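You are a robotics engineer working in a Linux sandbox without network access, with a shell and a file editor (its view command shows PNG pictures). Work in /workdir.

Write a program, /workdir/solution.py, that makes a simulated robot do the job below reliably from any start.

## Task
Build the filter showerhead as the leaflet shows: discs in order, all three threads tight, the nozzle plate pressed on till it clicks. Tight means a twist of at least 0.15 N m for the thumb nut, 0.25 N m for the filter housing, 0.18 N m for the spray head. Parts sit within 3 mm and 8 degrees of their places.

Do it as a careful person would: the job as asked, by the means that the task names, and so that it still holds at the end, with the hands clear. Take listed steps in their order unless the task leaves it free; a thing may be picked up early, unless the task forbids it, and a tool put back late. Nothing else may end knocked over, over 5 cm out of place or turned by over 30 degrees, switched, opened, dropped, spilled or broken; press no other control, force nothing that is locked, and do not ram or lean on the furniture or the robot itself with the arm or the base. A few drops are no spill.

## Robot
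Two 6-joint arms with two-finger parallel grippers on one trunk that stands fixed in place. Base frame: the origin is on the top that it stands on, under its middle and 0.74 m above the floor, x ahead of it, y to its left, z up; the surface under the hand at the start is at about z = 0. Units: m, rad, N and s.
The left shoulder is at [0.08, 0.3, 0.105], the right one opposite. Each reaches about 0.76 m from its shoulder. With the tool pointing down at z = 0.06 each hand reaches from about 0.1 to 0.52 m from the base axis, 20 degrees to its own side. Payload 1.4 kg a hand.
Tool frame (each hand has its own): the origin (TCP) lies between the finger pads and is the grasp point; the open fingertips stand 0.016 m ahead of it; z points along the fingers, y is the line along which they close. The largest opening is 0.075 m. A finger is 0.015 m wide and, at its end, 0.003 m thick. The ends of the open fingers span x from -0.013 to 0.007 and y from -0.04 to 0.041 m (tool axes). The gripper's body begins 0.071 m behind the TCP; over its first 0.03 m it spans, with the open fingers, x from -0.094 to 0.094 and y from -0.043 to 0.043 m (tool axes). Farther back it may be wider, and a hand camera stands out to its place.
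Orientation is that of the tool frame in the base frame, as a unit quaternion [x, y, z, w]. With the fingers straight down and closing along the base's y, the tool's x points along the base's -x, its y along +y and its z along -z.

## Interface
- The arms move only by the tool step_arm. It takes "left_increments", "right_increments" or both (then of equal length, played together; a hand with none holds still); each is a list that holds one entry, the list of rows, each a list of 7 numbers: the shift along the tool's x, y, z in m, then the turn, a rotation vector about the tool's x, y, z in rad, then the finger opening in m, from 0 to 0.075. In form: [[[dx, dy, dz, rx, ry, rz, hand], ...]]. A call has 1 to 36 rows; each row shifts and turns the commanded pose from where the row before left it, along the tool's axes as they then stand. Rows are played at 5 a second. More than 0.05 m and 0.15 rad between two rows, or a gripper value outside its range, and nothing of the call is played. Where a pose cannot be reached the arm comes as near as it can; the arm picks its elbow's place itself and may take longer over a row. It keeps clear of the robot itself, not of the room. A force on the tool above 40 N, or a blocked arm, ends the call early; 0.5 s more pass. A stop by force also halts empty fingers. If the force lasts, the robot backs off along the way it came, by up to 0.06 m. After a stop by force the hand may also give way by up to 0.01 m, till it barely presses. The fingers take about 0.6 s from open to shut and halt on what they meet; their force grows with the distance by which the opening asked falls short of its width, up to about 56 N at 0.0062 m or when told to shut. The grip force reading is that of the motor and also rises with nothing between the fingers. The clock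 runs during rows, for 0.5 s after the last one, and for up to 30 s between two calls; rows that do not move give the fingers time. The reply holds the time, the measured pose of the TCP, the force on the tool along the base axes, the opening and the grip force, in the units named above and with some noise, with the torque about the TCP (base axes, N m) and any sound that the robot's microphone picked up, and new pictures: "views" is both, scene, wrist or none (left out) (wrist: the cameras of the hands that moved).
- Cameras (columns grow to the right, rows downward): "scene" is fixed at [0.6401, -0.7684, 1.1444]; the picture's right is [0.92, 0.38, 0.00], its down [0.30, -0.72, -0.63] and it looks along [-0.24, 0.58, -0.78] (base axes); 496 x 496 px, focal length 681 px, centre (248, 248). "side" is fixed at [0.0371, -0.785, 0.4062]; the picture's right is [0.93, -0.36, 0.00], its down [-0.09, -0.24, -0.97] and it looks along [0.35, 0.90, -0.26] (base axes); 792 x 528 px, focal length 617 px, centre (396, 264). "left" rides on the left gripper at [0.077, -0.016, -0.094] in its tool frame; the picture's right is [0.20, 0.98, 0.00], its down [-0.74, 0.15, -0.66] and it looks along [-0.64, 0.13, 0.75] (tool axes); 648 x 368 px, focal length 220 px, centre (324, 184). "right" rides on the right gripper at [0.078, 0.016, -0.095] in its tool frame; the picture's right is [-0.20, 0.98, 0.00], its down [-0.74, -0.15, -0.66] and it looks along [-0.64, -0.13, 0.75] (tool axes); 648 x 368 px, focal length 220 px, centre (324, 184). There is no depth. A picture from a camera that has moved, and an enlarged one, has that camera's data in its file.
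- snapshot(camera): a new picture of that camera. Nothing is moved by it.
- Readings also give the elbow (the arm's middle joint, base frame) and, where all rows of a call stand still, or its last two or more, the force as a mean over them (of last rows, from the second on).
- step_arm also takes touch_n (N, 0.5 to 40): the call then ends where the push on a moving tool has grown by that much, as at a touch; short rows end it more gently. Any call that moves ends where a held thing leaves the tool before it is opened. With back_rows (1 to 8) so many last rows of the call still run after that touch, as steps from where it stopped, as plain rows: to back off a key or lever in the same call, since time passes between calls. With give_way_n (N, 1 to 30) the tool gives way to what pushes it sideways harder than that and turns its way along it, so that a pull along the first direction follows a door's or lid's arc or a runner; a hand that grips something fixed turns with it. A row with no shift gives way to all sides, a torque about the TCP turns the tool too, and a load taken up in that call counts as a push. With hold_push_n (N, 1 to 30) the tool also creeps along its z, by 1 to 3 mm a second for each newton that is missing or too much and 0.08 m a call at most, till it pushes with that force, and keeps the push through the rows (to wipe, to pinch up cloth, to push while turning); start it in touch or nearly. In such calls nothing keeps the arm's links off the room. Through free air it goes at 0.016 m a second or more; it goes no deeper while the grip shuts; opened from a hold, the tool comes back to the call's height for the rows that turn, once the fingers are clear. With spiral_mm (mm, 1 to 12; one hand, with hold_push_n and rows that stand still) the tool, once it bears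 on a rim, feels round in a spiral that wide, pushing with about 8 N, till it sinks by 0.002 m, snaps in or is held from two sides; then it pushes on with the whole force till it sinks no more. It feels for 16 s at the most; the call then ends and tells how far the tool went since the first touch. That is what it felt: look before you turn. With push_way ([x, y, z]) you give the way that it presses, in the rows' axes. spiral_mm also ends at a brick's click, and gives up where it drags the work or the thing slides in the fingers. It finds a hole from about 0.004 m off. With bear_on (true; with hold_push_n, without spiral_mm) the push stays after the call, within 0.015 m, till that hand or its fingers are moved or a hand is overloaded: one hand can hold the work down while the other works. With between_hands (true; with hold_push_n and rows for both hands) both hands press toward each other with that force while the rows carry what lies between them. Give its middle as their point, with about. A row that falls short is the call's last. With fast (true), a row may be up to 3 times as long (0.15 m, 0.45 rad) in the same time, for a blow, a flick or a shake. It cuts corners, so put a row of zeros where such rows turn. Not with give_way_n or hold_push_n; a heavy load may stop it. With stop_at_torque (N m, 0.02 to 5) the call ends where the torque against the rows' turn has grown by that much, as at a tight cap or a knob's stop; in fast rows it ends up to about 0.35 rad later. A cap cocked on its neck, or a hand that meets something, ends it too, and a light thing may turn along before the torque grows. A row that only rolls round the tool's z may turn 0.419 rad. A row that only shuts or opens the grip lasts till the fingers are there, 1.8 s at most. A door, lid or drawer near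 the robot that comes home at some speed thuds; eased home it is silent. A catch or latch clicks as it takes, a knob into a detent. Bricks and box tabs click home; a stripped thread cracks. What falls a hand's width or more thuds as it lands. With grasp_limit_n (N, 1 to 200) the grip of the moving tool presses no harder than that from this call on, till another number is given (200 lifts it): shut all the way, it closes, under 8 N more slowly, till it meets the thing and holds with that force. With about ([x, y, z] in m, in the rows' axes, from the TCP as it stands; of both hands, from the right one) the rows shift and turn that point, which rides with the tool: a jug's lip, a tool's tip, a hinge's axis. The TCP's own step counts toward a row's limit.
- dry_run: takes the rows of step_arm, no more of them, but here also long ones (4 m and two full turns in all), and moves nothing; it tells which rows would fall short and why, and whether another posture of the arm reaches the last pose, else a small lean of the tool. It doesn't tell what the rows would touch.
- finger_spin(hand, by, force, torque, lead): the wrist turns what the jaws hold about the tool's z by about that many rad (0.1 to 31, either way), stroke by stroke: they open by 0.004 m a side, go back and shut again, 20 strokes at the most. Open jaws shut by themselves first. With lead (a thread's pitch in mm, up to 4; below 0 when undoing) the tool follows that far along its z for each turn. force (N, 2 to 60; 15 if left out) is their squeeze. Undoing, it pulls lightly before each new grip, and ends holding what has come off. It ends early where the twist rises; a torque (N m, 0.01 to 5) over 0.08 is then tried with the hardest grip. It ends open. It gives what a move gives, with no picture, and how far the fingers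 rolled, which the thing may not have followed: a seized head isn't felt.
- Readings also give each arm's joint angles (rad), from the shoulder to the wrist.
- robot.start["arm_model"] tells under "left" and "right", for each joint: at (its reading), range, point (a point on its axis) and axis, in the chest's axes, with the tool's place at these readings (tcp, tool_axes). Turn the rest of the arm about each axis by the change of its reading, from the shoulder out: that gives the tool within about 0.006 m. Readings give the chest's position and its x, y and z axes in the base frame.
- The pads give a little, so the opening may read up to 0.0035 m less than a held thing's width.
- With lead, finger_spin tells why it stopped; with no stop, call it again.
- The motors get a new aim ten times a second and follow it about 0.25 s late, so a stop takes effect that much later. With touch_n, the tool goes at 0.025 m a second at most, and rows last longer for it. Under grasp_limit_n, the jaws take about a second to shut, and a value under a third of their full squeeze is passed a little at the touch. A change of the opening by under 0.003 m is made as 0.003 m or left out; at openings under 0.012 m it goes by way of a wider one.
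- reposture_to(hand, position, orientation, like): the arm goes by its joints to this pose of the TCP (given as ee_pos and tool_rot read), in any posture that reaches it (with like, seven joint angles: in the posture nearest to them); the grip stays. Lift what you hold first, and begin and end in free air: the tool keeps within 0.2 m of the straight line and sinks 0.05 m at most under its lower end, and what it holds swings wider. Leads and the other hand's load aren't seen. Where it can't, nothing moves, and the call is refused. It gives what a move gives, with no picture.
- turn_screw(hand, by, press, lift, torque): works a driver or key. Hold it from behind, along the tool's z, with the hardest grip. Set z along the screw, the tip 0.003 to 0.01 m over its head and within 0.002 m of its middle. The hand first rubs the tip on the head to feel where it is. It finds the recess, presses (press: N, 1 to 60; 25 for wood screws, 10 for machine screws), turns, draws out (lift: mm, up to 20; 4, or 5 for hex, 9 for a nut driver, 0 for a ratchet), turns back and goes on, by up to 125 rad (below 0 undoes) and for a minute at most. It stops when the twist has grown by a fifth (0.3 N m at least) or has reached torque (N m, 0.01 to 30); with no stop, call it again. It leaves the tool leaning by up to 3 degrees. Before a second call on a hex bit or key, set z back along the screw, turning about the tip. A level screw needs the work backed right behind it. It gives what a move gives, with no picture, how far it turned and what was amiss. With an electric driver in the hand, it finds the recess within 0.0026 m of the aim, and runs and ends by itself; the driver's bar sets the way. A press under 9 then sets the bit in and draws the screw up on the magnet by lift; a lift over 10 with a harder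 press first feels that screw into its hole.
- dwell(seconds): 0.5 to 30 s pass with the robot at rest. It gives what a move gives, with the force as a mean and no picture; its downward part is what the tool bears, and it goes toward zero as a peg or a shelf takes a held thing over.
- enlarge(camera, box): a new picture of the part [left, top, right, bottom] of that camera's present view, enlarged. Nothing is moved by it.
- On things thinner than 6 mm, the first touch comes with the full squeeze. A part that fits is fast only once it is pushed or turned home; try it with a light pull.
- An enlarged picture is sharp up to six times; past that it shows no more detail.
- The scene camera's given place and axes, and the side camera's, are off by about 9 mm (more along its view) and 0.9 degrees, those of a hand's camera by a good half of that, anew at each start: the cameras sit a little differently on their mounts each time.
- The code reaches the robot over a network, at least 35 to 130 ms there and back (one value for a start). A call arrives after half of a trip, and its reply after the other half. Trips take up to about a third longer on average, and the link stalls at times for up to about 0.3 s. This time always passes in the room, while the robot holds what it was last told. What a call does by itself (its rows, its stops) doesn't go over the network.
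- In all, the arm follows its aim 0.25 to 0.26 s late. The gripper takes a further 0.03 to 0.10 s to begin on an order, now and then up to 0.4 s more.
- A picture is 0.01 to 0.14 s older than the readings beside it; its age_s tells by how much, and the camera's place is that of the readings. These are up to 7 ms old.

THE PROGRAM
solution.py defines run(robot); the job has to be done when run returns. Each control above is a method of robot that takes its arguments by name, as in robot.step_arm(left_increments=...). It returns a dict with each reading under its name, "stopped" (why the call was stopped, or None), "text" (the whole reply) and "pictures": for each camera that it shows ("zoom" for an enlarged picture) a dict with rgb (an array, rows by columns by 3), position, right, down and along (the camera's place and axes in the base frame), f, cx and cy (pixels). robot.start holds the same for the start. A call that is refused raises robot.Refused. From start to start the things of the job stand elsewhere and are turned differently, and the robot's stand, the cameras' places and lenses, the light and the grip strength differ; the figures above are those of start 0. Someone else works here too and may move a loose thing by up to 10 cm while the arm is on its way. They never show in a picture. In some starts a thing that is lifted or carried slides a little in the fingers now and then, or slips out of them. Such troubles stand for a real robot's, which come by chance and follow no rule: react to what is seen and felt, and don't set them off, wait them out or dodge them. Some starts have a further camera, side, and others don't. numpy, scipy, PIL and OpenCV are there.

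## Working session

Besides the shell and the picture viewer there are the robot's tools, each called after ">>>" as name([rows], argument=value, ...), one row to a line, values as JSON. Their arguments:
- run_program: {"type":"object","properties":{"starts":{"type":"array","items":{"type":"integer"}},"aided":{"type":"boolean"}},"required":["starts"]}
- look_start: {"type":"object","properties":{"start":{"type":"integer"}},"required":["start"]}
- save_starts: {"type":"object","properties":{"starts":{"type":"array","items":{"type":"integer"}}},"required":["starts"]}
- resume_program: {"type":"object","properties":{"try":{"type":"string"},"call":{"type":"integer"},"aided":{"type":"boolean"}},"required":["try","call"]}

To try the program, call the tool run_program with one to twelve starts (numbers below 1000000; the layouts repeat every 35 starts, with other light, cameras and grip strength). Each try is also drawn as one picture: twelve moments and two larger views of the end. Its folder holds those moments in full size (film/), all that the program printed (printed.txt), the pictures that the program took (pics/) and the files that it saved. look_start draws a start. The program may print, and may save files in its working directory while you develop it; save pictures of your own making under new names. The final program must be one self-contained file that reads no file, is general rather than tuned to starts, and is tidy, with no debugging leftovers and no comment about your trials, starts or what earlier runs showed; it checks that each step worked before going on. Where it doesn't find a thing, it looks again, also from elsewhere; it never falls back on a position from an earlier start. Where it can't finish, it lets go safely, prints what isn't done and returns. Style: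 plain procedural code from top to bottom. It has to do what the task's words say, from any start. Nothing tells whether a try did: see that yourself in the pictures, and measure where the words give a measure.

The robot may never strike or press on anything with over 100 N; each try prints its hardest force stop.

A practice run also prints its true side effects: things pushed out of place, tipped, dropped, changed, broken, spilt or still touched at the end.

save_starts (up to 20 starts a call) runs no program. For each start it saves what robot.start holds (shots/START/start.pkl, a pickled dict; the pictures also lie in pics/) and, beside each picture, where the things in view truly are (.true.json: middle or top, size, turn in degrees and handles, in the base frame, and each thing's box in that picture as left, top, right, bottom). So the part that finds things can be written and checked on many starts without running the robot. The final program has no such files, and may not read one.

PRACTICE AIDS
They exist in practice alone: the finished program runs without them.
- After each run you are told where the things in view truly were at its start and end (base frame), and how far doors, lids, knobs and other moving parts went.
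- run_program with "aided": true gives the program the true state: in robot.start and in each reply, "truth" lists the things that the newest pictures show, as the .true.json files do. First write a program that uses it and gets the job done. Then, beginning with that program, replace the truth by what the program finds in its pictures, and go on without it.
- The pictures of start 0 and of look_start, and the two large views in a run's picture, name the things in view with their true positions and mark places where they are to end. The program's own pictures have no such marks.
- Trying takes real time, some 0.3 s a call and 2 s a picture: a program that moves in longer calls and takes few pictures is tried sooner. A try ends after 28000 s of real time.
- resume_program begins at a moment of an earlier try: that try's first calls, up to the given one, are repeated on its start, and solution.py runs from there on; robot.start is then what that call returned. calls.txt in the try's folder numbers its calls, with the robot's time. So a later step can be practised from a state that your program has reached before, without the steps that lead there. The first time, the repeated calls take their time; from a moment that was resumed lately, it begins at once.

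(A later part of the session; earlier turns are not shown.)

```bash
cd /workdir && cat src/f_colour.py src/h_find.py src/i_parts.py
```

```text
# ---------------------------------------------------------------- colours

# Lightness, redness and yellowness (see tint), and how much each may differ.
COLOURS = {"table": ((4.9, 0.015, 0.01), (0.45, 0.055, 0.05)), "pale": ((5.25, 0.16, 0.1), (0.35, 0.05, 0.045)),
           "black": ((3.75, 0.2, 0.15), (0.5, 0.15, 0.2)), "red": ((4.55, 0.9, 0.4), (0.45, 0.32, 0.15)),
           "orange": ((4.85, 0.58, 0.58), (0.35, 0.13, 0.13)), "yellow": ((4.9, 0.29, 0.85), (0.45, 0.1, 0.27)),
           "green": ((5.05, -0.01, 0.27), (0.45, 0.06, 0.09)), "blue": ((4.6, -0.33, -0.42), (0.5, 0.14, 0.14)),
           "wood": ((5.05, 0.29, 0.34), (0.4, 0.07, 0.09))}


def pixel_grid(view, step):
    rows, columns = view["rgb"].shape[:2]
    return np.stack(np.meshgrid(np.arange(step // 2, columns, step), np.arange(step // 2, rows, step)), -1)


def on_level(view, pixels, z):
    """Where the rays through these pixels meet a level plane."""
    way = rays(view, pixels)
    return view["p"] + way * ((z - view["p"][2]) / np.minimum(way[..., 2:], -1e-3))


def open_view(view):
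    """A mask of the pixels in which the robot itself does not show."""
    if "open" not in view:
        met = behind_robot(view, view["p"] + rays(view, pixel_grid(view, 4)), 0)
        view["open"] = cv2.resize(1 - met.astype(np.float32), view["rgb"].shape[1::-1]) > 0.9
    return view["open"]


def logs(view):
    r, g, b = np.moveaxis(np.log(cv2.GaussianBlur(view["rgb"].astype(np.float32), (0, 0), 0.7) + 10), -1, 0)
    return np.dstack([(r + g + b) / 3, r - g, g - b])


def find_cast(views):
    """A camera's colour cast, from the bluest part of the table."""
    some = np.vstack([logs(view)[4::8, 4::8][norm(on_level(view, pixel_grid(view, 8), 0)[..., :2] - [0.3, 0]) < 0.5] for view in views])
    some = some[some[:, 0] > 4.5]
    low, high = np.percentile(some[:, 1] + some[:, 2], [3, 25])
    state["cast", views[0]["hand"]] = np.median(some[abs(some[:, 1] + some[:, 2] - (low + high) / 2) < (high - low) / 2], 0) * [0, 1, 1]


def tint(view):
    """Each pixel's lightness, redness and yellowness as logarithms, the last two counted from the table's."""
    return logs(view) - state["cast", view["hand"]].astype(np.float32)


def painted(view, colour):
    """For each pixel, how much it is of a colour and whether it can be seen at all, from 0 to 200."""
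    if colour not in view:
        t = tint(view)
        odds = {name: np.exp(-0.5 * (((t - np.float32(mean)) / np.float32(spread)) ** 2).sum(-1)) for name, (mean, spread) in COLOURS.items()}
        total = 0.1 + sum(odds.values())
        likes = {name: 1.1 * odd / total for name, odd in odds.items()}
        slope = np.sqrt(sum(cv2.Sobel(t[..., 0], -1, k, 1 - k) ** 2 for k in (0, 1)))
        likes["edge"] = cv2.GaussianBlur(np.clip(slope / 0.3 - 0.15, 0, 1), (0, 0), 1)
        likes["thin"] = np.clip(cv2.morphologyEx(t[..., 0], cv2.MORPH_BLACKHAT, np.ones((9, 9))) / 0.5 - 0.4, 0, 1) * (t[..., 1] < 0.45)
        likes["ruby"] = np.clip((t[..., 1] - t[..., 2] - 0.22) / 0.2, 0, 1)
        likes["soot"] = np.clip((4.15 - t[..., 0]) / 0.45, 0, 1)
        seen = 200 * np.pad(open_view(view)[1:-1, 1:-1], 1).astype(np.float32)
        view.update({name: np.dstack([like * seen + 0.5, seen]).astype(np.uint8) for name, like in likes.items()})
    return view[colour]


def filtered(view, colour):
    """The view with all but one colour blanked for the search for edges."""
    like = painted(view, colour)[..., :1] / np.float32(200)
    return {**{key: value for key, value in view.items() if key != "grain"}, "soft": like * soft(view) + 0.7 * (1 - like)}


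def share(views, colour, points):
    """How much of a colour the views show at each of these points."""
    total = sum(sample(painted(view, colour), project(view, points)).astype(np.float32) for view in views)
    return total[..., 0] / (total[..., 1] + 20)


def blobs(view):
    """The middles and colours of the round patches that the table surrounds."""
    t = tint(view)
    things = cv2.morphologyEx(((norm(t[..., 1:]) > 0.16) | (t[..., 0] < 4.2) | ~open_view(view)).astype(np.uint8),
                              cv2.MORPH_OPEN, np.ones((3, 3), np.uint8))
    found = []
    for border in cv2.findContours(things, cv2.RETR_LIST, cv2.CHAIN_APPROX_NONE)[0]:
        pixels = border[:, 0]
        if len(pixels) < 20 or not inside(view, pixels, 1).all() or not open_view(view)[pixels[:, 1], pixels[:, 0]].all():
            continue
        (_, radius), middle = cv2.minEnclosingCircle(on_level(view, pixels, 0.007)[:, :2].astype(np.float32)), pixels.mean(0)
        area, hull = cv2.contourArea(border), cv2.contourArea(cv2.convexHull(border))
        ring = (middle + 0.7 * (pixels - middle)).astype(int)
        if 0.005 < radius < 0.05 and area > 0.9 * hull and things[ring[:, 1], ring[:, 0]].mean() > 0.8:
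            found.append((middle, np.median(t[ring[:, 1], ring[:, 0]], 0)))
    return found


# ---------------------------------------------------------------- finding things by their colours

def hoop(radius, z, count=12):
    angle = np.linspace(0, 2 * np.pi, count, endpoint=False) + 100 * radius
    return np.c_[radius * np.cos(angle), radius * np.sin(angle), np.full(count, z)] / 1000


def dots(xs, ys, z):
    return np.array([(x, y, z) for x in xs for y in ys]) / 1000


def fringe(x, y, z):
    return np.vstack([dots((-x, x), (-0.7 * y, 0, 0.7 * y), z), dots((-0.8 * x, -0.3 * x, 0.3 * x, 0.8 * x), (-y, y), z)])


def patch(colour, radius, z, hole=True):
    """The marks of a round patch: its colour inside the rim, not outside or in its hole, and table around it."""
    return [(np.vstack([hoop(0.6 * radius, z, 6), hoop(0.85 * radius, z)]), colour, 0.8 if hole else 0.5),
            (hoop(1.2 * radius + 2, z), colour, -0.8), (hoop(2, z - 2, 3), colour, -0.3 if hole else 0.3),
            (hoop(1.2 * radius + 12, 0, 8), "table", 0.2)]


# What each kind of thing shows as it lies about: points (mm), their colour and their weight.
MARKS = {
    "pale": patch("pale", 23, 10), "copper": patch("yellow", 23, 13), "carbon": patch("black", 23, 13),
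    "clay": patch("orange", 23, 13), "zeolite": patch("green", 23, 13), "nut": patch("blue", 14, 11),
    "plate": patch("pale", 29, 13, False), "head": patch("pale", 25, 62, False),
    "limiter": [(hoop(3, 14, 6), "yellow", 0.8), (hoop(13, 12, 6), "yellow", -1), (hoop(16, 5, 6), "table", 0.2)],
    "seal": [(hoop(27.5, 20, 24), "red", 1.3), (hoop(20, 20), "red", -1)],
    "washer": [(hoop(8.7, 20), "thin", 1.2), (hoop(15, 20), "thin", -1), (hoop(19, 20), "black", -1)],
    "board": [(np.vstack([fringe(66, 36, 8), dots((20,), (-20, 20), 8)]), "wood", 0.7), (fringe(75, 45, 8), "wood", -0.7),
              (hoop(27.5, 20) - [0.024, 0, 0], "red", 0.4)],
    "block": [(fringe(46, 36, 28), "wood", 0.5), (hoop(17, 74), "pale", 0.3),
              (np.vstack([fringe(47, 37, 15), dots((-65, -57, 57, 65), (-6, 6), 2)]), "table", -0.5),
              (np.vstack([dots((-63, 63), (-32, -22, 22, 32), 0), dots((-40, -15, 15, 40), (-52, 52), 10)]), "table", 0.7)],
    "housing": [(dots((-35, -15, 5, 25, 40), (-29, 29), 29), "edge", 0.5),
                (np.vstack([dots((-65, -48, 50), (-20, 20), 50), dots((-65, -48, 50), (0,), 58)]), "edge", 0.4),
                (np.vstack([dots((-61, -53, 49), (-14, 0, 14), 55), dots((58,), (0,), 36)]), "table", -0.7),
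                (np.vstack([dots((-50, -20, 10, 40), (-43, 43), 29), dots((-15, 0, 15), (-10, 10), 40)]), "edge", -0.5),
                (np.vstack([dots((-50, -20, 10, 40), (-45, 45), 29), dots((63,), (-24, 24), 29)]), "table", 0.7)],
    "leaflet": [(np.vstack([dots(range(-195, 200, 39), (-95 + z / 2,), z) for z in (20, 100, 200)]), "pale", 0.3),
                (np.vstack([dots(range(-175, 180, 25), (-95 + z / 2,), z) for z in (45, 110, 175)]), "edge", 0.6),
                (dots(range(-195, 200, 39), (-115,), 0), "table", 0.3), (dots((-225, 225), (-95, -80, -65), 0), "table", 0.3)],
}


def tipped(poses):
    """The axes of poses given as x, y, z, a tilt about x and y, and a turn about z."""
    return rot(poses[..., 3:] * [1, 1, 0]) @ turn(2, poses[..., 5])


def likeness(kind, views, poses):
    """How well a kind of thing at each of these poses explains the views; about 1 at best."""
    if len(poses) > 5000:
        return np.concatenate([likeness(kind, views, some) for some in np.array_split(poses, len(poses) // 5000 + 1)])
    score, axes = 0, np.swapaxes(tipped(poses), 1, 2)
    for points, colour, weight in MARKS[kind]:
        score = score + weight * share(views, colour, poses[:, None, :3] + points @ axes).mean(-1)
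    return score


def improve(score, best, spread, count=150):
    """The pose near these that scores best, and its score, by ever closer trials."""
    dice = np.random.RandomState(0)
    for shrink in 0.7 ** np.arange(7):
        poses = np.vstack([best, best[dice.randint(len(best), size=count)] + shrink * dice.randn(count, 6) * spread])
        scores = score(poses)
        best = poses[np.argsort(-scores)[:count // 20]]
    return best[0], scores.max()


def ground(places):
    """The height of what a thing would lie on at these places."""
    rests = np.array(things["board"]["posts"] + things["stand"]["posts"][:2])
    return ((beside(places, rests) < 0.003) * rests[:, 3]).max(-1)


def candidates(kind, views, middle, reach, posts, drop=None):
    """The likeliest poses for a kind of thing within reach of a point, clear of the posts; a fallen one's marks have dropped."""
    size = norm(MARKS[kind][0][0][:, :2]).max()
    step, turns = np.clip(size / 4, 0.003, 0.04), 24 if size > 0.04 else 1
    places = np.stack(np.meshgrid(*[np.arange(-reach, reach, step)] * 2), -1).reshape(-1, 2)
    places = places[norm(places) < reach] + middle[:2]
    places = places[beside(places, posts).min(1) > min(size / 2, 0.015)]
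    if not len(places):
        return []
    places = np.c_[places, np.zeros(len(places)) if drop is None else ground(places) - drop]
    poses = np.vstack([np.c_[places, np.tile([0, 0, yaw], (len(places), 1))] for yaw in np.arange(turns) * 2 * np.pi / turns])
    scores, found = likeness(kind, views, poses), []
    for _ in range(min(12 if kind in ("housing", "block") else 3, len(poses))):
        best = poses[scores.argmax()]
        scores[(norm(poses[:, :2] - best[:2]) < 0.03) & (np.cos(poses[:, 5] - best[5]) > 0.7)] = -9
        found.append(improve(partial(likeness, kind, views), best[None], [step / 2, step / 2, 0, 0, 0, 0.15 * (turns > 1)]))
    return found


# ---------------------------------------------------------------- the parts

def profile(*rows):
    """Radius and height (mm) along the side of a round body, and whether a rim shows there."""
    return np.array(rows, float) * [0.001, 0.001, 1]


def disc(hole, radius, height):
    return profile((hole, 0, 1), (radius, 0, 0), (radius, 0.3, 1), (radius, height - 0.7, 1), (radius - 0.7, height, 0),
                   (hole + 1.4, height, 0), (hole, height - 1.4, 1), (hole, 0, 0))


def band(inner, outer, height):
    return profile((inner, 0.5, 1), (inner + 0.5, 0, 0), (outer - 0.5, 0, 0), (outer, 0.5, 1), (outer, height - 0.5, 1),
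                   (outer - 0.5, height, 0), (inner + 0.5, height, 0), (inner, height - 0.5, 1), (inner, 0.5, 0))


DISC, MESH = disc(5.6, 23, 13), disc(5.6, 23, 8)

# The marks by which each thing is found, and its shape.
KINDS = {
    "leaflet": ("leaflet", None), "board": ("board", None),
    "stand": ("block", profile((0, 52, 0), (31, 52, 1), (31, 60, 1), (24.3, 60, 0), (24.3, 73, 0), (23, 74, 1), (4.9, 74, 0),
                               (4.9, 154, 1), (4.5, 154, 0), (4.5, 165.5, 0), (4.1, 166, 0), (4.1, 168, 1), (0, 168, 0))),
    "copper disc": ("copper", DISC), "clay disc": ("clay", DISC), "zeolite disc": ("zeolite", DISC),
    "carbon disc": ("carbon", DISC), "thumb nut": ("nut", disc(5.3, 14, 13)),
    "first mesh": ("pale", MESH), "second mesh": ("pale", MESH), "calcium disc": ("pale", DISC),
    "spray head": ("head", profile((0, 0, 0), (15.6, 0, 1), (15.6, 24.7, 0), (29, 43.5, 0), (29, 53.5, 1), (25, 53.5, 0),
                                   (25, 60.8, 0), (23.8, 62, 1), (0, 62, 0))),
    "nozzle plate": ("plate", profile((0, 0, 0), (29, 0, 1), (29, 10.5, 1), (27, 12.5, 0), (0, 12.5, 0))),
    "flow limiter": ("limiter", profile((0, 0, 0), (5.2, 0, 0), (6.5, 1, 1), (6.5, 18.5, 1), (5.2, 20, 1), (0, 20, 0))),
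    "housing": ("housing", profile((0, 16, 0), (24.8, 16, 0), (24.8, 1.5, 0), (26.3, 0, 1), (29, 0, 1), (29, 16, 1), (28.4, 16, 0),
                                   (28.4, 110.5, 1), (28.4, 113.5, 1), (24, 116, 0), (10.4, 116, 0), (10.2, 131, 1),
                                   (8.4, 131, 0), (7, 129.6, 1), (7, 120, 0), (0, 120, 0))),
    "seal": ("seal", band(25, 29.4, 5)), "washer": ("washer", band(7.1, 10.4, 5)),
}


def thing_at(name, pose):
    """A thing lying at a pose of its marks; its play says how far it may be from there sideways, in height and in tilt."""
    axes = tipped(pose)
    thing = {"name": name, "shape": KINDS[name][1], "p": pose[:3], "axis": axes[:, 2], "yaw": pose[5], "play": (0.01, 0.001, 0)}
    if name == "housing":
        thing.update(p=pose[:3] + axes @ [-0.0655, 0, 0.029], axis=axes[:, 0], play=(0.01, 0.002, 0.05))
    elif name in ("seal", "washer"):
        thing.update(p=pose[:3] + 0.0175 * axes[:, 2], play=(0.005, 0.003, 0.2))
    return thing


def middle_of(thing):
    return thing["p"] + (0 if thing["shape"] is None else thing["axis"] * thing["shape"][:, 1].max() / 2)


def note(thing):
    """Enters a thing, with the room that it takes, among those that are known."""
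    name, p, yaw = thing["name"], thing["p"], thing["yaw"]
    if name == "leaflet":
        posts = [post(p + turn(2, yaw) @ [0, y, 0], 0, top, (0.215, 0.1 - top / 3), yaw) for y, top in ((0.012, 0.04), (0.02, 0.1), (0.03, 0.16), (0.04, 0.22), (0.05, 0.28))]
    elif name == "board":
        posts = [post(p, 0, 0.008, (0.07, 0.04), yaw), post(p + turn(2, yaw) @ [-0.024, 0, 0], 0, 0.016, (0.015, 0.034), yaw),
                 post(p + turn(2, yaw) @ [0.046, 0, 0], 0, 0.014, (0.006, 0.006), yaw)]
    elif name == "stand":
        posts = [post(p, 0, 0.031, (0.051, 0.041), yaw), post(p, 0, 0.006, (0.071, 0.012), yaw), post(p, 0.031, 0.075), post(p, 0.005, 0.168)]
    elif name == "housing" and thing["axis"][2] < 0.7:
        yaw = np.arctan2(thing["axis"][1], thing["axis"][0])
        posts = [post(middle_of(thing), 0, top, (0.066, half), yaw) for half, top in ((0.029, 0.044), (0.02, 0.058))]
    else:
        (radius, height), lean = thing["shape"][:, :2].max(0), norm(thing["axis"][:2])
        posts = [post(middle_of(thing), np.hypot(radius, lean * height / 2), p[2] + height * abs(thing["axis"][2]) + radius * lean)]
    things[name] = dict(thing, posts=posts)


def sightings(name, views, middle, reach, posts, drop=None):
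    """The thing at the places where it fits these views best, each with how sure that is; 1 is a clear sight."""
    kind, shape = KINDS[name]
    found = []
    for pose, like in candidates(kind, views, middle, reach, posts, drop):
        if kind in ("seal", "washer"):
            pose, like = improve(partial(likeness, kind, views), pose[None], [0.004, 0.004, 0.002, 0.3, 0.3, 0], 400)
        thing = thing_at(name, pose)
        thing["sure"] = like if shape is None else 0.6 * like + refine([thing], views, (5, 3, 2, 1))[0]
        if kind == "block":
            turns = np.c_[np.tile([*thing["p"], 0, 0], (60, 1)), np.radians(np.arange(0, 180, 3))]
            thing["yaw"] = turns[likeness(kind, views, turns).argmax(), 5]
        found.append(thing)
    return found


def spot(name, views, middle=TABLE, reach=0.62):
    """Notes a thing where it fits these views best."""
    found = sightings(name, views, middle, reach, obstacles(*things) if name in ("seal", "washer") else obstacles(name, "seal", "washer"))
    if not found:
        raise Trouble(f"the {name} is not seen")
    note(max(found, key=lambda thing: thing["sure"]))


# ---------------------------------------------------------------- looking over the table

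SURVEY = np.array([[-0.3, -0.3, 1.7, 1.3, 0.3, -1.1], [0, -0.3, 1.8, 1.2, 0.5, -1.7], [0.2, -0.2, 1.4, 1.4, 0.6, -1.9],
                   [0.85, -0.42, 1.88, 1.4, 1, -1.2], [1.1, -0.55, 1.92, 1.3, 0.4, -1.8], [0.4, -0.5, 1.8, 1.3, 0.2, -1.2],
                   [-0.2, -0.45, 1.8, 1.35, 0, 0], [-0.6, -0.4, 1.8, 1.3, -0.4, 1.4]])


def sweep(hand, swing=0.0):
    """Pictures of the table from high postures."""
    views = []
    for q in (SURVEY + [swing, 0, 0, 0, 0, 0]) * [SIDE[hand], 1, 1, 1, SIDE[hand], SIDE[hand]]:
        if clearance(hand, q, obstacles()) > 0.01:
            travel(hand, q)
            views.append(snapshot(hand))
    travel(hand, REST)
    return views


def identify(views):
    """Calibrates the arms on the views and finds everything in them."""
    calibrate_roughly(views)
    for name in KINDS:
        if name == "spray head":
            discs = [thing for thing in things.values() if thing["shape"] is not None]
            refine(discs, views, (3, 2, 1), arms=True)
            pale = sorted(discs[-3:], key=lambda thing: thing["p"][2] + thing["shape"][:, 1].max())
            for thing, called in zip(pale, ("first mesh", "second mesh", "calcium disc")):
                thing.update(name=called, shape=KINDS[called][1], p=thing["p"] * [1, 1, 0])
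            for thing in discs:
                note(thing)
        spot(name, views, *(things["board"]["p"], 0.08) if name in ("seal", "washer") else (TABLE, 0.85 if name == "leaflet" else 0.62))


def note_wall():
    """Keeps the arms off the wall, which runs behind the leaflet, parallel to the board."""
    leaflet, board = things["leaflet"], things["board"]
    back = turn(2, board["yaw"])[:, 1]
    back = back * np.sign(back @ (leaflet["p"] - board["p"]))
    things["wall"] = {"posts": [post(leaflet["p"] + 0.605 * back, 0, 2, (2, 0.5), board["yaw"])]}


def look_at(hand, point, tilt=0.3, distance=0.2, swing=0.0, slant=-0.25, more_posts=()):
    """Takes a hand's camera to where it sees a point about as asked; tells whether there is such a place.

    The swing is counted from the way the arm reaches out, the slant from the middle of the picture toward the fingers."""
    wishes = np.stack(np.meshgrid(np.arange(-1.8, 1.81, 0.15), np.arange(-0.6, 0.61, 0.15), (1, 1.2, 1.45)), -1).reshape(-1, 3)
    axes = tool_axes(bearing(hand, point) + swing + wishes[:, 0], tilt + wishes[:, 1])
    offset, camera = camera_at(hand, np.zeros(3), axes)
    q = joints_for(hand, point - offset - unit(camera @ [0, slant, 1]) * distance * wishes[:, 2:], axes)
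    cost = norm(wishes * [1, 1.5, 1.5] - [0, 0, 1.5])
    cost[(slack(q) < 0.08) | (clearance(hand, q, np.vstack([obstacles(), *more_posts]), 0.04) < 0.02)] = np.inf
    if np.isfinite(cost.min()):
        travel(hand, q[cost.argmin()])
    return np.isfinite(cost.min())


def look_over(swing):
    """Finds everything and learns how the arms stand, from two sweeps and close looks at the stand."""
    views = []
    for hand in SIDE:
        views += sweep(hand, swing)
        find_cast(views[-len(SURVEY):])
        find_tips(views[-len(SURVEY):])
    state["views"] = list(views)
    identify(views)
    note_wall()
    rod = things["stand"]["p"] * [1, 1, 0] + [0, 0, 0.11]
    for hand in SIDE:
        for tilt, distance, swing, slant in ((0.6, 0.19, -0.9, -0.2), (0.85, 0.17, 0, 0), (0.6, 0.19, 0.9, -0.2)):
            if look_at(hand, rod, tilt, distance, swing, slant):
                views += [close_up(hand, rod, 0.075), snapshot(hand)]
        travel(hand, REST)
    firm = [things[name] for name in KINDS if name not in ("leaflet", "board", "housing", "seal", "washer")]
    for thing in firm:
        thing.update(p=thing["p"] * [1, 1, 0], play=(0.01, 0, 0))
    sure = refine(firm, views, (14, 7, 3, 2, 1), arms=True)
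    say("firm", sure.round(2))  # dev
    if min(sure[0], np.median(sure)) < 0.2:
        raise Trouble("the stand and the parts are not made out")
    for thing in firm:
        note(thing)
    for name in ("board", "housing", "seal", "washer"):
        spot(name, views, middle_of(things[name]), 0.025)


def survey():
    """Looks over the table, from other postures again if need be."""
    for hand in SIDE:
        follow(hand, np.linspace(joints(hand), REST, 9)[1:])
    for swing in (0, -0.1):
        try:
            return look_over(swing)
        except Trouble as trouble:
            print(f"Looking again: {trouble}.")
            things.clear()
            errors.update(left=USUAL.copy(), right=USUAL.copy())
    return look_over(-0.2)
```

```bash
cd /workdir && cat e60.py res.py mk.sh mkres.py sub.py; for d in runs/073_* runs/074_*; do echo $d; cut -c1-150 $d/log.txt; done
```

```text
def run(robot):
    path=resume(robot,RES); name='washer' if 'limiter' in path else 'seal'
    note(dict(things[name],p=tower_at(PARTS[name]['seat']),axis=UP))
    h=min(SIDE,key=lambda h:norm(pose(h)[0]-tower_at(0.1))); rise(h,clear_height(name)-tips_height(h))
    print(comb(name)); truth(name)
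    show('ring','hooked','combed','pushed','TRUE','STOP')
RES={'072_start45/ck_survey.pkl': 224.5, '072_start68/ck_survey.pkl': 227.2, '072_start55/ck_survey.pkl': 227.9, '069_start17/ck_flow_limiter.pkl': 632.6}
cat src/[a-z]_*.py src/dev.py $1 > solution.py
import sys
# usage: mkres.py run:call:ck ... -> res.py with table
T={}
for a in sys.argv[1:]:
    r,c,ck=a.split(':'); T[f'{r}/ck_{ck}.pkl']=float(open(f'runs/{r}/calls.txt').read().split('\n')[int(c)-1].split()[1])
open('res.py','w').write(f'RES={T}\n'); print(T)
def sub(f,a,b,n=1):
    p='/workdir/src/'+f; s=open(p).read(); assert s.count(a)>=1,(f,a); open(p,'w').write(s.replace(a,b))
def between(f,a,b,new):
    p='/workdir/src/'+f; s=open(p).read(); i=s.index(a); j=s.index(b,i+1) if b else len(s); open(p,'w').write(s[:i]+new+s[j:])
runs/073_start45
resumed 072_start45/ck_survey.pkl
  ring 66 r 60 0.91 high 23.6 [-5.7  7.9] [-17.  26.]
  hooked 6.5 15.5 75.3 n85 F [-2.  -0.3  2.5] w 0.0502 g 0.1
  ring 89 r 60 0.93 high 16.6 [-2.3  1. ] [-13.  10.]
  ring 96 r 53 0.95 high 16.7 [-2.2  1.2] [-14.   9.]
  hooked 13.4 17.9 75.5 n115 F [ 0.2 -0.3  2.3] w 0.0502 g 0.1
  ring 119 r 54 0.94 high 12.9 [-0.7  0. ] [-9.  9.]
  ring 126 r 48 0.93 high 13.0 [-0.9 -0.1] [-9.  9.]
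  combed 73.4 2.6 [3.8 0.1]
  pushed 9 [71.4, 69.1, 67.4] n168 F [-0.3  1.7  9.4] w 0.0509 g 4.0
  ring 171 r 48 0.94 high 12.9 [-0.9 -0.1] [-9.  9.]
  ring 179 r 48 0.94 high 12.9 [-0.9 -0.1] [-9.  9.]
  combed 74.4 2.5 [ 0.1 -0.3]
  pushed 9 [72.4, 70.0, 68.3] n223 F [-1.3 -0.7 11.7] w 0.051 g 4.4
  ring 227 r 48 0.93 high 13.0 [-0.9 -0.1] [-9.  9.]
  ring 233 r 48 0.95 high 12.9 [-0.8  0. ] [-9.  9.]
  combed 74.1 2.5 [-0.4  0.2]
  pushed 9 [73.0, 71.8, 70.7] n273 F [-3.2 -4.8 16.4] w 0.0503 g 0.0
  ring 277 r 48 0.94 high 12.8 [-0.8 -0. ] [-9.  9.]
  ring 283 r 48 0.94 high 13.0 [-0.9 -0.1] [-9.  9.]
  hooked 17.7 19.8 75.3 n294 F [-1.9  0.1  2.4] w 0.0502 g 0.0
  ring 298 r 48 0.94 high 13.0 [-1.  -0.1] [-9.  9.]
  ring 305 r 48 0.94 high 12.9 [-0.8 -0. ] [-9.  9.]
  combed 78.2 2.5 [2.8 0.9]
  pushed 12 [75.7, 67.7, 64.6, 62.6] n348 F [ 0.   1.1 11.8] w 0.0503 g 0.7
  ring 352 r 48 0.94 high 6.3 [-1.2 -0.5] [4. 5.]
  ring 358 r 126 0.95 high 6.7 [-0.9 -1. ] [4. 5.]
  combed 68.1 0 [ 0.  -0.3]
  pushed 12 [66.9, 65.1, 64.4, 63.8] n393 F [ 0.1  2.  12. ] w 0.05 g 0.1
  ring 396 r 126 0.94 high 3.6 [-0.7 -1.6] [-0.  3.]
  ring 402 r 6 0.95 high 3.4 [-1.6 -0.6] [-1.  3.]
  combed 69.4 0.0 [1.9 1.9]
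  pushed 12 [66.3, 65.1, 63.4, 61.6] n427 F [ 0.6  0.4 14. ] w 0.0503 g 0.1
  ring 432 r 6 0.96 high 0.7 [-1.8 -0.5] [-0.  0.]
  TRUE seal [289  63  63] tilt 0 yaw 154.0 size [0.059, 0.059, 0.005]
runs/074_start55
resumed 072_start55/ck_survey.pkl
  ring 65 l -49 0.91 high 10.6 [-0.7  0. ] [2. 1.]
  combed 74.7 0 [0.8 0.7]
  pushed 9 [73.1, 68.2, 61.3] n91 F [ 0.4  0.3 11.3] w 0.0528 g 2.4
  ring 95 l -49 0.95 high 10.8 [-0.7  0.2] [ -5. -10.]
  ring 101 l -24 0.94 high 10.9 [-0.5  0.1] [ -5. -10.]
  combed 68.4 0.0 [ 1.9 -0.6]
  pushed 9 [66.6, 63.7, 61.8] n138 F [-0.5  0.7  9.6] w 0.0528 g 2.3
  ring 142 l -24 0.95 high 11.6 [-0.4 -0.2] [ -4. -11.]
  ring 149 l -18 0.94 high 11.5 [-0.5 -0.1] [ -3. -11.]
  combed 65.4 0.0 [ 2.3 -0.8]
  pushed 9 [65.0, 63.2, 61.7] n193 F [0.2 0.5 9.8] w 0.0528 g 0.3
  ring 197 l -18 0.93 high 11.6 [-0.3 -0.2] [ -3. -11.]
  ring 203 l -18 0.93 high 11.6 [-0.5 -0.1] [ -3. -11.]
  combed 65.4 0.0 [ 1.3 -0.2]
  pushed 12 [64.6, 63.5, 61.6, 60.0] n245 F [ 0.7  1.6 11.3] w 0.0528 g 0.4
  ring 248 l -18 0.93 high 12.1 [-0.9 -0.1] [ -3. -11.]
  ring 254 l -18 0.94 high 11.7 [-0.4 -0.2] [ -3. -11.]
  combed 65.4 0.0 [ 2.1 -0.6]
  pushed 12 [64.9, 63.2, 61.7, 60.0] n304 F [ 1.2  0.8 14.2] w 0.0528 g 0.6
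  ring 308 l -18 0.94 high 11.9 [-0.8 -0.1] [ -3. -12.]
  ring 314 l -11 0.95 high 11.9 [-0.6 -0.1] [ -3. -12.]
  combed 66.5 0.0 [0.6 0.4]
  pushed 12 [65.4, 63.5, 61.6, 60.3] n353 F [ 0.   0.5 12.9] w 0.0528 g 0.1
  ring 357 l -12 0.94 high 12.0 [-0.5 -0.2] [ -3. -12.]
  ring 363 l -18 0.93 high 12.0 [-0.7 -0.2] [ -3. -12.]
  combed 77.5 0.0 [ 2.  -1.5]
  pushed 15 [74.5, 64.8, 62.1, 61.1, 58.5] n395 F [ 0.  -0.6 14.6] w 0.0528 g 2.3
  ring 400 l -18 0.95 high 2.3 [-1.3 -0.1] [ 0. -2.]
  TRUE seal [409 -50  64] tilt 2 yaw -70.0 size [0.059, 0.059, 0.005]
```

```bash
cd /workdir && ls runs | tr '\n' ' ' | tail -c 900; echo; cat e53.py; for d in runs/069_* runs/070_* runs/071_* runs/072_start43 runs/072_start55; do echo $d; sed -n '/checkpoint flow/,/checkpoint washer/p' $d/log.txt | cut -c1-120 | head -34; done 2>/dev/null | head -120
```

```text
_start0 038_start0 039_start0 040_start0 041_start0 042_start0 043_start0 043_start36 043_start72 044_start36 044_start72 045_start0 045_start1 045_start2 045_start4 046_start4 047_start1 048_start1 049_start0 049_start13 049_start2 049_start5 050_start0 050_start13 050_start2 050_start5 051_start13 051_start2 051_start5 051_start8 052_start0 052_start1 052_start3 052_start5 053_start10 053_start2 053_start3 053_start4 053_start6 053_start7 053_start8 053_start9 054_start2 054_start3 054_start4 054_start6 054_start7 055_start7 056_start3 057_start7 058_start3 059_start3 060_start7 061_start3 062_start7 063_start3 064_start7 065_start3 066_start3 067_start7 068_start7 069_start11 069_start17 069_start3 069_start31 069_start7 070_start11 070_start7 071_start10 071_start14 071_start15 071_start9 072_start43 072_start45 072_start48 072_start55 072_start59 072_start68 073_start45 074_start55 
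def assemble():
    cu=things['copper disc']
    for name in ['copper disc']*int(norm((cu['p']-foot('left'))[:2])>0.65)+['housing','flow limiter','washer']:
        if name=='copper disc':
            hand,tilt=fetch(name); put_aside(hand); travel(hand,REST); continue
        fit(name); add_to_tower(name); done_with(name)
runs/069_start11
== checkpoint flow limiter call 303 t 544.6 cpu 76 MB 453 wall 73483
washer None inf shift (np.float64(0.017167098170376646), 'right')
  take [20. 48.] [ 349. -183.   16.] [0.01 0.01 1.  ]
  look 307 washer 0.84 [-0.1 -0.5  0.1] [-0.01 -0.01  1.  ]
  look 309 washer 0.81 [-0.   0.4  0.2] [-0.01 -0.01  1.  ]
  at [0.1 0.1 0.2]
  grip n317 F [-0.7  0.1  0.4] w 0.0176 g 0.5
washer left 0.01 shift (inf,)
  take [ 42. -66.] [200.  20.   0.] [0. 0. 1.]
  look 336 washer 0.04 [10.6  2.3  1.2] [-0.04  0.04  1.  ]
  sighted None 0.88 [387.  60.  -5.]
  found 0.2 [387.  60.  33.] [ 0.23 -0.12  0.97]
  sighted None 0.8 [53.  7. -4.]
  found 0.23 [48.  7.  8.] [-0.64  0.25  0.73]
  sighted None 0.67 [ 50. -15.  -0.]
  found 0.22 [ 56. -24.   6.] [-0.59  0.19  0.79]
  sighted 0 0.9 [-15. 323.  -1.]
  sighted 0 0.77 [ 22. 393.  10.]
  sighted 0 0.75 [-58. 311.  -3.]
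  TEXT 393 left hand out of reach, approached as far as the arm can: row 35 (row 35: joint 1 at its end (1 is at the sho
  TEXT 397 left hand out of reach, approached as far as the arm can: row 2 (row 2: joint 1 at its end (1 is at the shoul
  TEXT 401 left hand out of reach, approached as far as the arm can: row 2 (row 2: joint 1 at its end (1 is at the shoul
TROUBLE the left arm was stopped on its way
  TRUE washer [ 333 -206   11] tilt 180 yaw 37.0 size [0.021, 0.02, 0.005]
  sighted None 0.85 [ 44.  -4. -12.]
  found 0.25 [ 57. -17.   4.] [-0.59  0.14  0.79]
  sighted None 0.78 [ 50. -11.  -1.]
  found 0.22 [ 62. -24.   4.] [-0.61  0.23  0.76]
  sighted None 0.74 [386.  77.  -7.]
  found 0.26 [387.  64.  41.] [ 0.61 -0.06  0.79]
  sighted 0 0.93 [ -9. 326.   6.]
  sighted 0 0.87 [  6. 402.   1.]
  found 0.03 [ 25. 393.   1.] [ 0.1  -0.05  0.99]
  sighted 0 0.85 [ -29. -339.    7.]
runs/069_start17
== checkpoint flow limiter call 307 t 574.1 cpu 80 MB 451 wall 73520
washer right 0.03 shift (inf,)
  take [42. -6.] [ 366. -281.   15.] [ 0.58 -0.08  0.81]
  look 311 washer 0.75 [ 0.5 -0.8 -1.7] [ 0.57 -0.02  0.82]
  look 314 washer 0.77 [-0.   0.6  0.3] [ 0.57 -0.02  0.82]
  at [-0.1  0.   0.1]
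  grip n322 F [-1.1  0.3  0.3] w 0.0114 g 5.1
  tower 327 right 0.36 [  3.7  -1.4 211.3] [2.9 0.9] [-2.7  1.3 -0.1]
  tower 328 left 0.30 [  2.6  -2.5 212.2] [3.1 1.5] [-2.2  2.  -0. ]
  off [ 2.3 -2.1 -1.3] [3.4 1.2]
  tower 330 right 0.29 [ -0.1   1.  211.3] [5.8 1.6] [-2.1  1.4 -0.1]
  tower 331 left 0.37 [ -0.3   0.5 212.1] [5.7 1.1] [-2.2  2.  -0.1]
  off [-0.6  0.7 -1.2] [5.5 1.4]
  sunk [  0.9   0.5 206.5] n339 F [1.6 0.7 0.1] w 0.0114 g 4.7
  tower 347 right 0.48 [  0.8  -0.  200.4] [-20.4  16.8] [-3.4 -1.3 -0.1]
  ring 0 nudge right [ 36. 231.] 9.0 [-20.  17.]
  nudged [ -0.9   0.3 200. ] n355 F [0.5 0.5 1. ] w 0.0204 g 0.5
  tower 362 right 0.48 [  1.   -0.2 200.5] [-19.8  17.4] [-3.5 -1.   0.1]
  ring 0 push right [ 36. 229.] 9.1 [-20.  17.]
  combed 201.4 [-1.6  2.2  0. ]
  pushed 3 [200.7] n380 F [ 0.  -0.5  1.7] w 0.0156 g 0.1
  tower 386 right 0.54 [  1.1   0.8 195.8] [1.4 0.6] [-3.2 -1.7  0.1]
  ring 0 check right [ 36. 105.] -0.2 [1. 1.]
== checkpoint washer call 387 t 680.5 cpu 90 MB 451 wall 73591
runs/069_start3
== checkpoint flow limiter call 403 t 749.2 cpu 85 MB 461 wall 73622
washer left 0.32 shift (inf,)
  take [ 30. -12.] [204.  21.  17.] [-0.18  0.01  0.98]
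  look 407 washer 0.77 [ 0.6  0.5 -0.6] [-0.14 -0.04  0.99]
  look 410 washer 0.82 [ 0.9 -0.5  1.1] [-0.14 -0.04  0.99]
  at [ 0.7 -0.8 -0.4]
  grip n418 F [1.7 0.9 0.9] w 0.0198 g 9.3
  tower 424 left 0.46 [ -2.3  -1.2 210.9] [-1.4  0.8] [-0.9  2.7  0.2]
  tower 425 right 0.47 [  0.3  -3.1 208.9] [-3.   0.8] [-3.2 -0.3 -0.1]
  off [ 0.7 -2.3 -3.2] [-2.7  1.3]
  tower 429 left 0.45 [  0.1   1.4 212.7] [-3.9  3.1] [-0.3  1.2  0.1]
  tower 430 right 0.44 [  1.6   0.6 212.7] [-4.2  3.5] [-3.2 -0.3 -0.1]
  off [ 1.7  0.8 -0.3] [-4.3  3.3]
  sunk [  0.3  -0.1 205.6] n434 F [ 1.7 -0.4  0.2] w 0.0191 g 14.5
  tower 442 left 0.60 [  1.6  -0.8 195.4] [ 1.4 -0.8] [-2.7  2.4 -0.1]
  ring 0 nudge left [-24.  45.] -0.5 [ 1. -1.]
  tower 443 left 0.60 [  1.6  -0.8 195.3] [ 1.5 -0.8] [-2.7  2.4 -0.1]
  ring 0 push left [-24.  61.] -0.5 [ 2. -1.]
  combed 201.3 [-0. -0. -0.]
  pushed 3 [200.0] n460 F [-1.   0.1  2.4] w 0.0163 g 0.0
  tower 464 left 0.63 [  1.1  -0.4 195.3] [ 1.  -0.3] [-1.6  0.9 -0. ]
  ring 0 check left [-24.  45.] -0.7 [ 1. -0.]
== checkpoint washer call 465 t 835.2 cpu 88 MB 461 wall 73675
runs/069_start31
== checkpoint flow limiter call 283 t 542.5 cpu 73 MB 445 wall 73486
washer None inf shift (np.float64(0.08497059514811311), 'right')
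  take [ 30. -66.] [ 301. -232.   16.] [ 0.01 -0.04  1.  ]
  look 287 washer 0.77 [ 0.7 -1.7  0.5] [-0.01  0.01  1.  ]
  look 290 washer 0.81 [0.  1.6 0.4] [-0.01  0.02  1.  ]
  at [ 0.1 -0.6 -0.1]
  grip n297 F [ 0.4 -0.6  0.9] w 0.0176 g 0.3
  TEXT 299 heard: thud
washer right 0.01 shift (inf,)
  take [42. 30.] [520. -60.   0.] [0. 0. 1.]
  look 317 washer 0.11 [ 2.7 -8.  -0.2] [-0.01  0.05  1.  ]
  sighted None 1.07 [350. -49.  -4.]
  found 0.21 [357. -31.  45.] [ 0.59 -0.45  0.67]
  sighted None 0.79 [394. -55.   1.]
  found 0.39 [393. -56.   3.] [0.01 0.54 0.84]
  sighted None 0.73 [422.  15.  -4.]
  found 0.23 [409.  14.  11.] [-0.97 -0.2   0.1 ]
  sighted 0 0.91 [-14. 327.   5.]
  sighted 0 0.89 [-32. 346.   3.]
  sighted 0 0.85 [  1. 405.   4.]
  sighted 0.15 0.94 [-40. 329.   4.]
  sighted 0.15 0.89 [-19. 312.   2.]
  sighted 0.15 0.79 [ 15. 385.  11.]
== checkpoint stopped call 406 t 796.5 cpu 98 MB 476 wall 73629
runs/069_start7
== checkpoint flow limiter call 342 t 604.2 cpu 83 MB 455 wall 73541
washer None inf shift (np.float64(0.04721864633030255), 'right')
  take [30. 84.] [ 299. -229.   17.] [0.   0.02 1.  ]
  look 346 washer 0.72 [ 1.5  1.1 -0.9] [-0.01 -0.01  1.  ]
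  look 349 washer 0.78 [0.2 0.2 0.9] [-0.   -0.02  1.  ]
  at [0.6 0.3 0. ]
  grip n358 F [-0.1  0.5  0.3] w 0.0176 g 0.1
washer left 0.01 shift (inf,)
  take [ 42. -66.] [200.   0.   0.] [0. 0. 1.]
  look 376 washer 0.13 [2.5 0.9 0.3] [-0.   -0.01  1.  ]
```

```bash
cd /workdir && for d in runs/072_start48 runs/072_start43; do echo $d; sed -n '/checkpoint second mesh/,/checkpoint housing/p' $d/log.txt | grep -v "look \|  at \| tower .* off" | cut -c1-110 | head -48; done; echo; sed -n '/checkpoint flow/,/checkpoint washer/p' runs/072_start55/log.txt | cut -c1-110 | head -30
```

```text
runs/072_start48
== checkpoint second mesh call 576 t 882.2 cpu 115 MB 467 wall 77374
thumb nut left 0.01 shift (inf,)
  take [38. -6.] [543. 224.   0.] [0. 0. 1.]
  grip n595 F [-0.1 -0.4  0.9] w 0.0251 g 30.5
  tower 603 left 0.56 [ -1.6   0.6 178.3] [ 1.7 -1.3] [ 0.1  0.2 -0.2]
  tower 604 right 0.47 [ -1.2   0.1 178.4] [ 0.6 -0.8] [-1.4  1.4 -0. ]
  off [-1.   0.2  2.4] [ 0.8 -0.7]
  sunk [  0.1   0.2 163.9] n623 F [0.6 0.  3.9] w 0.0251 g 30.9
  screw left [  38.  -42.    8. -102.]
  stroke -101.0 -0.0 164.0 158.6 0.0252
  stroke -100.0 0.06 163.5 167.2 0.0267
  stroke -100.0 0.03 163.0 163.6 0.0248
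  stroke -101.0 -0.0 162.6 162.3 0.0266
  stroke -101.0 0.06 162.1 162.7 0.0248
  stroke -101.0 0.06 161.6 155.8 0.0267
  stroke -101.0 0.07 161.1 161.3 0.0248
  stroke -101.0 0.06 160.6 154.2 0.0266
  stroke -101.0 0.1 160.1 160.4 0.0248
  stroke -101.0 -0.01 159.6 156.1 0.0267
  stroke -102.0 0.12 159.2 151.6 0.0255
  stroke -101.0 0.01 158.7 157.1 0.0265
  stroke -101.0 0.06 158.2 155.2 0.0251
  stroke -101.0 0.03 157.7 157.2 0.0266
  stroke -101.0 0.04 157.2 154.9 0.0249
  stroke -101.0 0.02 156.7 152.8 0.0266
  stroke -101.0 0.05 156.3 153.2 0.0249
  stroke -102.0 0.04 155.8 151.8 0.0266
  stroke -101.0 0.07 155.3 152.8 0.0249
  stroke 8.0 -0.05 155.0 146.3 0.0419
STOP 780 stopped in row 2 (left hand): the force on the tool passed its limit at 40 N (the readings are from a
  TRUE thumb nut [410 -50 162] tilt 0 yaw -143.0 size [0.028, 0.028, 0.013]
  tower 788 right 0.64 [ -0.5   0.4 155.8] [1.5 0.8] [0.4 0.4 0.1]
  screw right [ 38.  36.  96. -24.]
  stroke -23.0 0.08 164.0 163.9 0.0244
  stroke 96.0 -0.0 163.5 166.2 0.0
  TRUE thumb nut [410 -50 161] tilt 0 yaw 93.0 size [0.028, 0.028, 0.013]
  tower 813 right 0.64 [ -0.5   0.5 155.2] [1.6 0.8] [-0.2  0.  -0. ]
  screw right [ 38.  36.  96. -24.]
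  stroke 95.0 0.0 164.0 166.9 0.0
  TRUE thumb nut [410 -50 161] tilt 0 yaw 90.0 size [0.028, 0.028, 0.013]
  tower 830 right 0.64 [ -0.5   0.5 155.2] [1.4 0.9] [0.1 0.3 0. ]
  screw right [ 38.  36.  96. -24.]
  stroke 96.0 0.06 164.0 166.1 0.0
  TRUE thumb nut [410 -50 161] tilt 0 yaw 90.0 size [0.028, 0.028, 0.013]
  tower 846 right 0.65 [ -0.5   0.5 155.1] [1.5 1.1] [-0.8  0.2 -0.1]
  screw right [ 38.  36.  96. -24.]
  stroke 97.0 -0.01 164.0 165.7 0.0
  TRUE thumb nut [410 -50 161] tilt 0 yaw 92.0 size [0.028, 0.028, 0.013]
runs/072_start43
== checkpoint second mesh call 756 t 1116.6 cpu 116 MB 485 wall 77552
thumb nut left 0.0 shift (inf,)
  take [38. 18.] [562. 459.   0.] [0. 0. 1.]
  grip n773 F [-0.3 -0.2  0.8] w 0.0269 g 26.0
  tower 779 left 0.62 [  0.1   0.4 174.5] [ 0.5 -0.1] [-0.3 -0.6 -0. ]
  tower 780 right 0.56 [  1.1   0.3 174.2] [-0.2 -0.5] [ 0.  -0.3 -0.1]
  off [ 0.9  0.1 -1.7] [0.2 0. ]
  sunk [  0.2  -0.4 165.9] n795 F [-1.3  1.1  3.7] w 0.0269 g 26.8
  sunk [ -0.3  -0.4 165.5] n804 F [-0.7  2.2  3.9] w 0.0269 g 26.1
  sunk [  1.1   1.3 162.9] n821 F [-2.6  1.7  7.3] w 0.0266 g 30.9
  screw left [  34.  -30.   45. -105.]
  stroke -104.0 0.04 164.0 163.4 0.0266
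  stroke -104.0 0.01 163.3 161.9 0.0263
  stroke -105.0 0.03 162.7 161.2 0.0249
  stroke -105.0 0.06 162.0 161.2 0.0266
  stroke -105.0 0.05 161.3 160.3 0.0263
  stroke -104.0 0.03 160.7 159.8 0.0249
  stroke -105.0 -0.01 160.0 159.1 0.0263
  stroke -105.0 0.02 159.3 158.4 0.0266
  stroke -105.0 0.06 158.7 157.8 0.0249
  stroke -105.0 0.06 158.0 156.9 0.0263
  stroke -105.0 0.01 157.3 156.3 0.0266
  stroke -106.0 -0.02 156.7 155.3 0.0249
  stroke -106.0 0.03 156.0 152.6 0.0263
  stroke -105.0 0.04 155.3 154.9 0.0266
STOP 935 stopped in row 14 (left hand): the torque grew by the amount asked; the commanded pose is now the mea
  twists [0.14 0.18 0.18 0.19 0.22 0.16 0.21 0.19 0.24 0.23 0.27]
  stroke -23.0 0.27 155.0 154.4 0.0249
  tower 955 left 0.60 [ -0.2  -0.1 155.4] [ 1.3 -0.6] [ 2.2 -0.4  0.3]
== checkpoint thumb nut call 956 t 1500.3 cpu 119 MB 485 wall 77912
housing right 0.12 shift (inf,)
  take [72.  0.] [ 123. -114.   29.] [ 0.92 -0.4   0.  ]
  grip n969 F [0.4 0.6 1.1] w 0.0574 g 25.5
  tower 977 right 0.55 [ -3.4  -0.4 160.6] [1.2 1.2] [ 1.3 -1.7  0.3]
  tower 978 left 0.65 [ -3.3   0.6 160.9] [-0.9  1. ] [-0.6 -0.2 -0. ]
  off [-2.8  0.2 -2.2] [0.2 0.4]
  tower 983 right 0.50 [  1.   -4.  161.7] [1.  0.3] [-0.6  1.8  0.3]
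  tower 984 left 0.61 [  0.8  -2.  161.9] [-0.3  0.7] [-0.6 -0.3 -0. ]
  off [ 2.2 -2.8 -1.2] [0.8 0.1]
  tower 989 right 0.49 [ -1.    1.9 162.8] [-0.7  0.3] [ 1.2 -0.7 -0. ]
  tower 990 left 0.57 [ -0.9   2.2 163.4] [-1.7  0.3] [-0.6 -0.2 -0. ]
  off [-0.8  2.1  0.1] [-1.1 -0. ]
  tower 995 right 0.47 [ -2.5  -0.2 159.7] [0.5 0.1] [ 2.6 -0.3  0. ]
  tower 996 left 0.61 [ -2.5   0.  160.5] [-0.6  1. ] [-0.6 -0.2 -0. ]
  off [-2.3 -0.1 -2.8] [0.6 0.3]
  sunk [ -0.5  -0.3 151.7] n1008 F [0.4 0.5 0.7] w 0.0574 g 25.6
  landed [-1.1 -0.7 71.2] n1017 F [-6.7 -6.8  6.4] w 0.0574 g 31.5
  screw right [ 60.  54. 119.  24.]

== checkpoint flow limiter call 2002 t 3153.1 cpu 451 MB 466 wall 79541
washer None inf shift (np.float64(0.11210483847754138), 'right')
  take [30. 66.] [ 333. -279.   15.] [0.16 0.46 0.88]
  look 2006 washer 0.72 [ 2.2 -2.3 -1.8] [0.05 0.59 0.81]
  look 2009 washer 0.72 [0.7 2.  0.5] [0.03 0.58 0.81]
  at [-0.3 -0.2  0.6]
  grip n2023 F [0.1 0.  2.8] w 0.0192 g 5.4
washer left 0.01 shift (inf,)
  take [ 42. -66.] [200. -20.   0.] [0. 0. 1.]
  look 2044 washer 0.78 [-1.2 -0.1  0.3] [-0.01  0.01  1.  ]
  look 2047 washer 0.80 [-0.7  0.2  1.1] [-0. -0.  1.]
  at [-0.1  0.3  0.2]
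  grip n2054 F [-0.5  0.4  2.2] w 0.0136 g 3.5
  tower 2060 left 0.39 [  1.6  -3.  212.7] [ 0.8 -0.2] [-0.2  2.9  0.3]
  tower 2061 right 0.35 [  0.1   0.4 215.8] [-6.3 11.7] [-3.6 -0.4 -0.1]
  off [-1.2 -0.6  1.1] [-9.4  8.6]
  sunk [  0.4   0.4 206.1] n2066 F [ 1.3 -0.9  1.4] w 0.0136 g 3.1
  tower 2073 left 0.44 [  1.2   0.  201.5] [-14.7  26.9] [-0.   2.7  0.3]
  ring 0 nudge left [-48. 209.] 10.8 [-15.  27.]
  tower 2081 left 0.32 [ -0.3  -0.  198.6] [-14.9  -2.3] [-1.8  1.   0.1]
  ring 1 nudge left [  0. -81.] 5.1 [-15.  -2.]
  tower 2085 left 0.38 [  0.3   0.5 201.1] [26.3 31.2] [-1.3  0.5  0.3]
  ring 1 push left [  0. 140.] 12.3 [26. 31.]
  combed 206.2 [0.  2.7 0. ]
  pushed 3 [196.1] n2101 F [0.  1.4 1.1] w 0.016 g 1.3
  tower 2106 left 0.24 [ -1.2   1.4 198.8] [-12.6  -8.2] [-1.7  0.2  0.2]
  tower 2114 left 0.35 [  0.4   0.5 197.3] [-11.2  12. ] [2.2 3.6 0.2]
  ring 2 nudge left [-96. 223.] 4.1 [-11.  12.]
  tower 2117 left 0.32 [  0.4   1.5 197.9] [ 2.6 27. ] [2.2 3.3 0.3]
  ring 2 push left [-96. 175.] 6.7 [ 3. 27.]
```

```bash
cd /workdir && sed -n '755,782p' runs/072_start48/calls.txt | cut -c1-170; ls runs/072_start48 | head -30; sed -n '/checkpoint second mesh/,/checkpoint thumb/p' runs/072_start55/log.txt | grep "stroke\|screw\|STOP\|twists" | cut -c1-80 | head -40
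```

```text
755 1221.6 s step_arm
756 1223.0 s step_arm
757 1224.4 s step_arm
758 1225.6 s step_arm
759 1226.8 s step_arm
760 1232.2 s step_arm
761 1233.5 s step_arm
762 1234.5 s step_arm
763 1238.1 s step_arm
764 1238.9 s step_arm
765 1240.3 s step_arm
766 1241.7 s step_arm
767 1243.3 s step_arm
768 1244.5 s step_arm
769 1250.3 s step_arm
770 1251.3 s step_arm
771 1252.5 s step_arm
772 1256.2 s step_arm
773 1256.9 s step_arm
774 1258.3 s step_arm
775 1259.7 s step_arm
776 1261.1 s step_arm
777 1262.8 s step_arm
778 1263.9 s step_arm
779 1264.9 s step_arm
780 1266.4 s step_arm
781 1267.1 s reposture_to
782 1267.9 s reposture_to
calls.txt
ck_calcium_disc.pkl
ck_carbon_disc.pkl
ck_clay_disc.pkl
ck_copper_disc.pkl
ck_first_mesh.pkl
ck_seal.pkl
ck_second_mesh.pkl
ck_stopped.pkl
ck_survey.pkl
ck_zeolite_disc.pkl
film
film.png
log.txt
pics
printed.txt
solution.py
views
views_57.pkl
  screw left [  38.  -48.    7. -103.]
  stroke -102.0 -0.01 164.0 154.7 0.0256
  stroke -102.0 0.05 163.5 162.7 0.0264
  stroke -102.0 0.05 163.0 152.1 0.0252
  stroke -102.0 0.03 162.6 159.7 0.0268
  stroke -101.0 0.04 162.1 162.4 0.0248
  stroke -103.0 0.05 161.6 152.0 0.0268
  stroke -102.0 0.05 161.1 153.5 0.0256
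  stroke -103.0 0.03 160.6 151.9 0.0264
  stroke -103.0 0.14 160.1 152.0 0.0264
  stroke -103.0 0.07 159.6 151.2 0.0252
  stroke 8.0 -0.03 159.2 150.6 0.0412
  screw right [ 42.  36. 106. -34.]
  stroke -34.0 0.06 164.0 161.3 0.0264
  stroke -34.0 0.09 163.4 162.1 0.0252
  stroke -33.0 0.03 162.8 162.7 0.0248
  stroke -34.0 0.08 162.1 158.6 0.0248
  stroke -34.0 0.05 161.5 157.5 0.0248
  stroke -33.0 0.02 160.9 161.4 0.0248
  stroke -34.0 0.05 160.3 156.0 0.0256
STOP 1666 stopped in row 22 (right hand): the torque grew by the amount asked; t
  twists [ 0.07  0.06  0.27  0.14  0.15  0.08  0.11  0.12  0.07 -0.02  0.    0.0
  stroke 0.0 0.02 159.7 156.2 0.0252
STOP 1686 stopped in row 3 (right hand): the torque grew by the amount asked; th
  twists [0.14 0.22 0.35]
  stroke 30.0 0.35 159.2 157.8 0.0248
```

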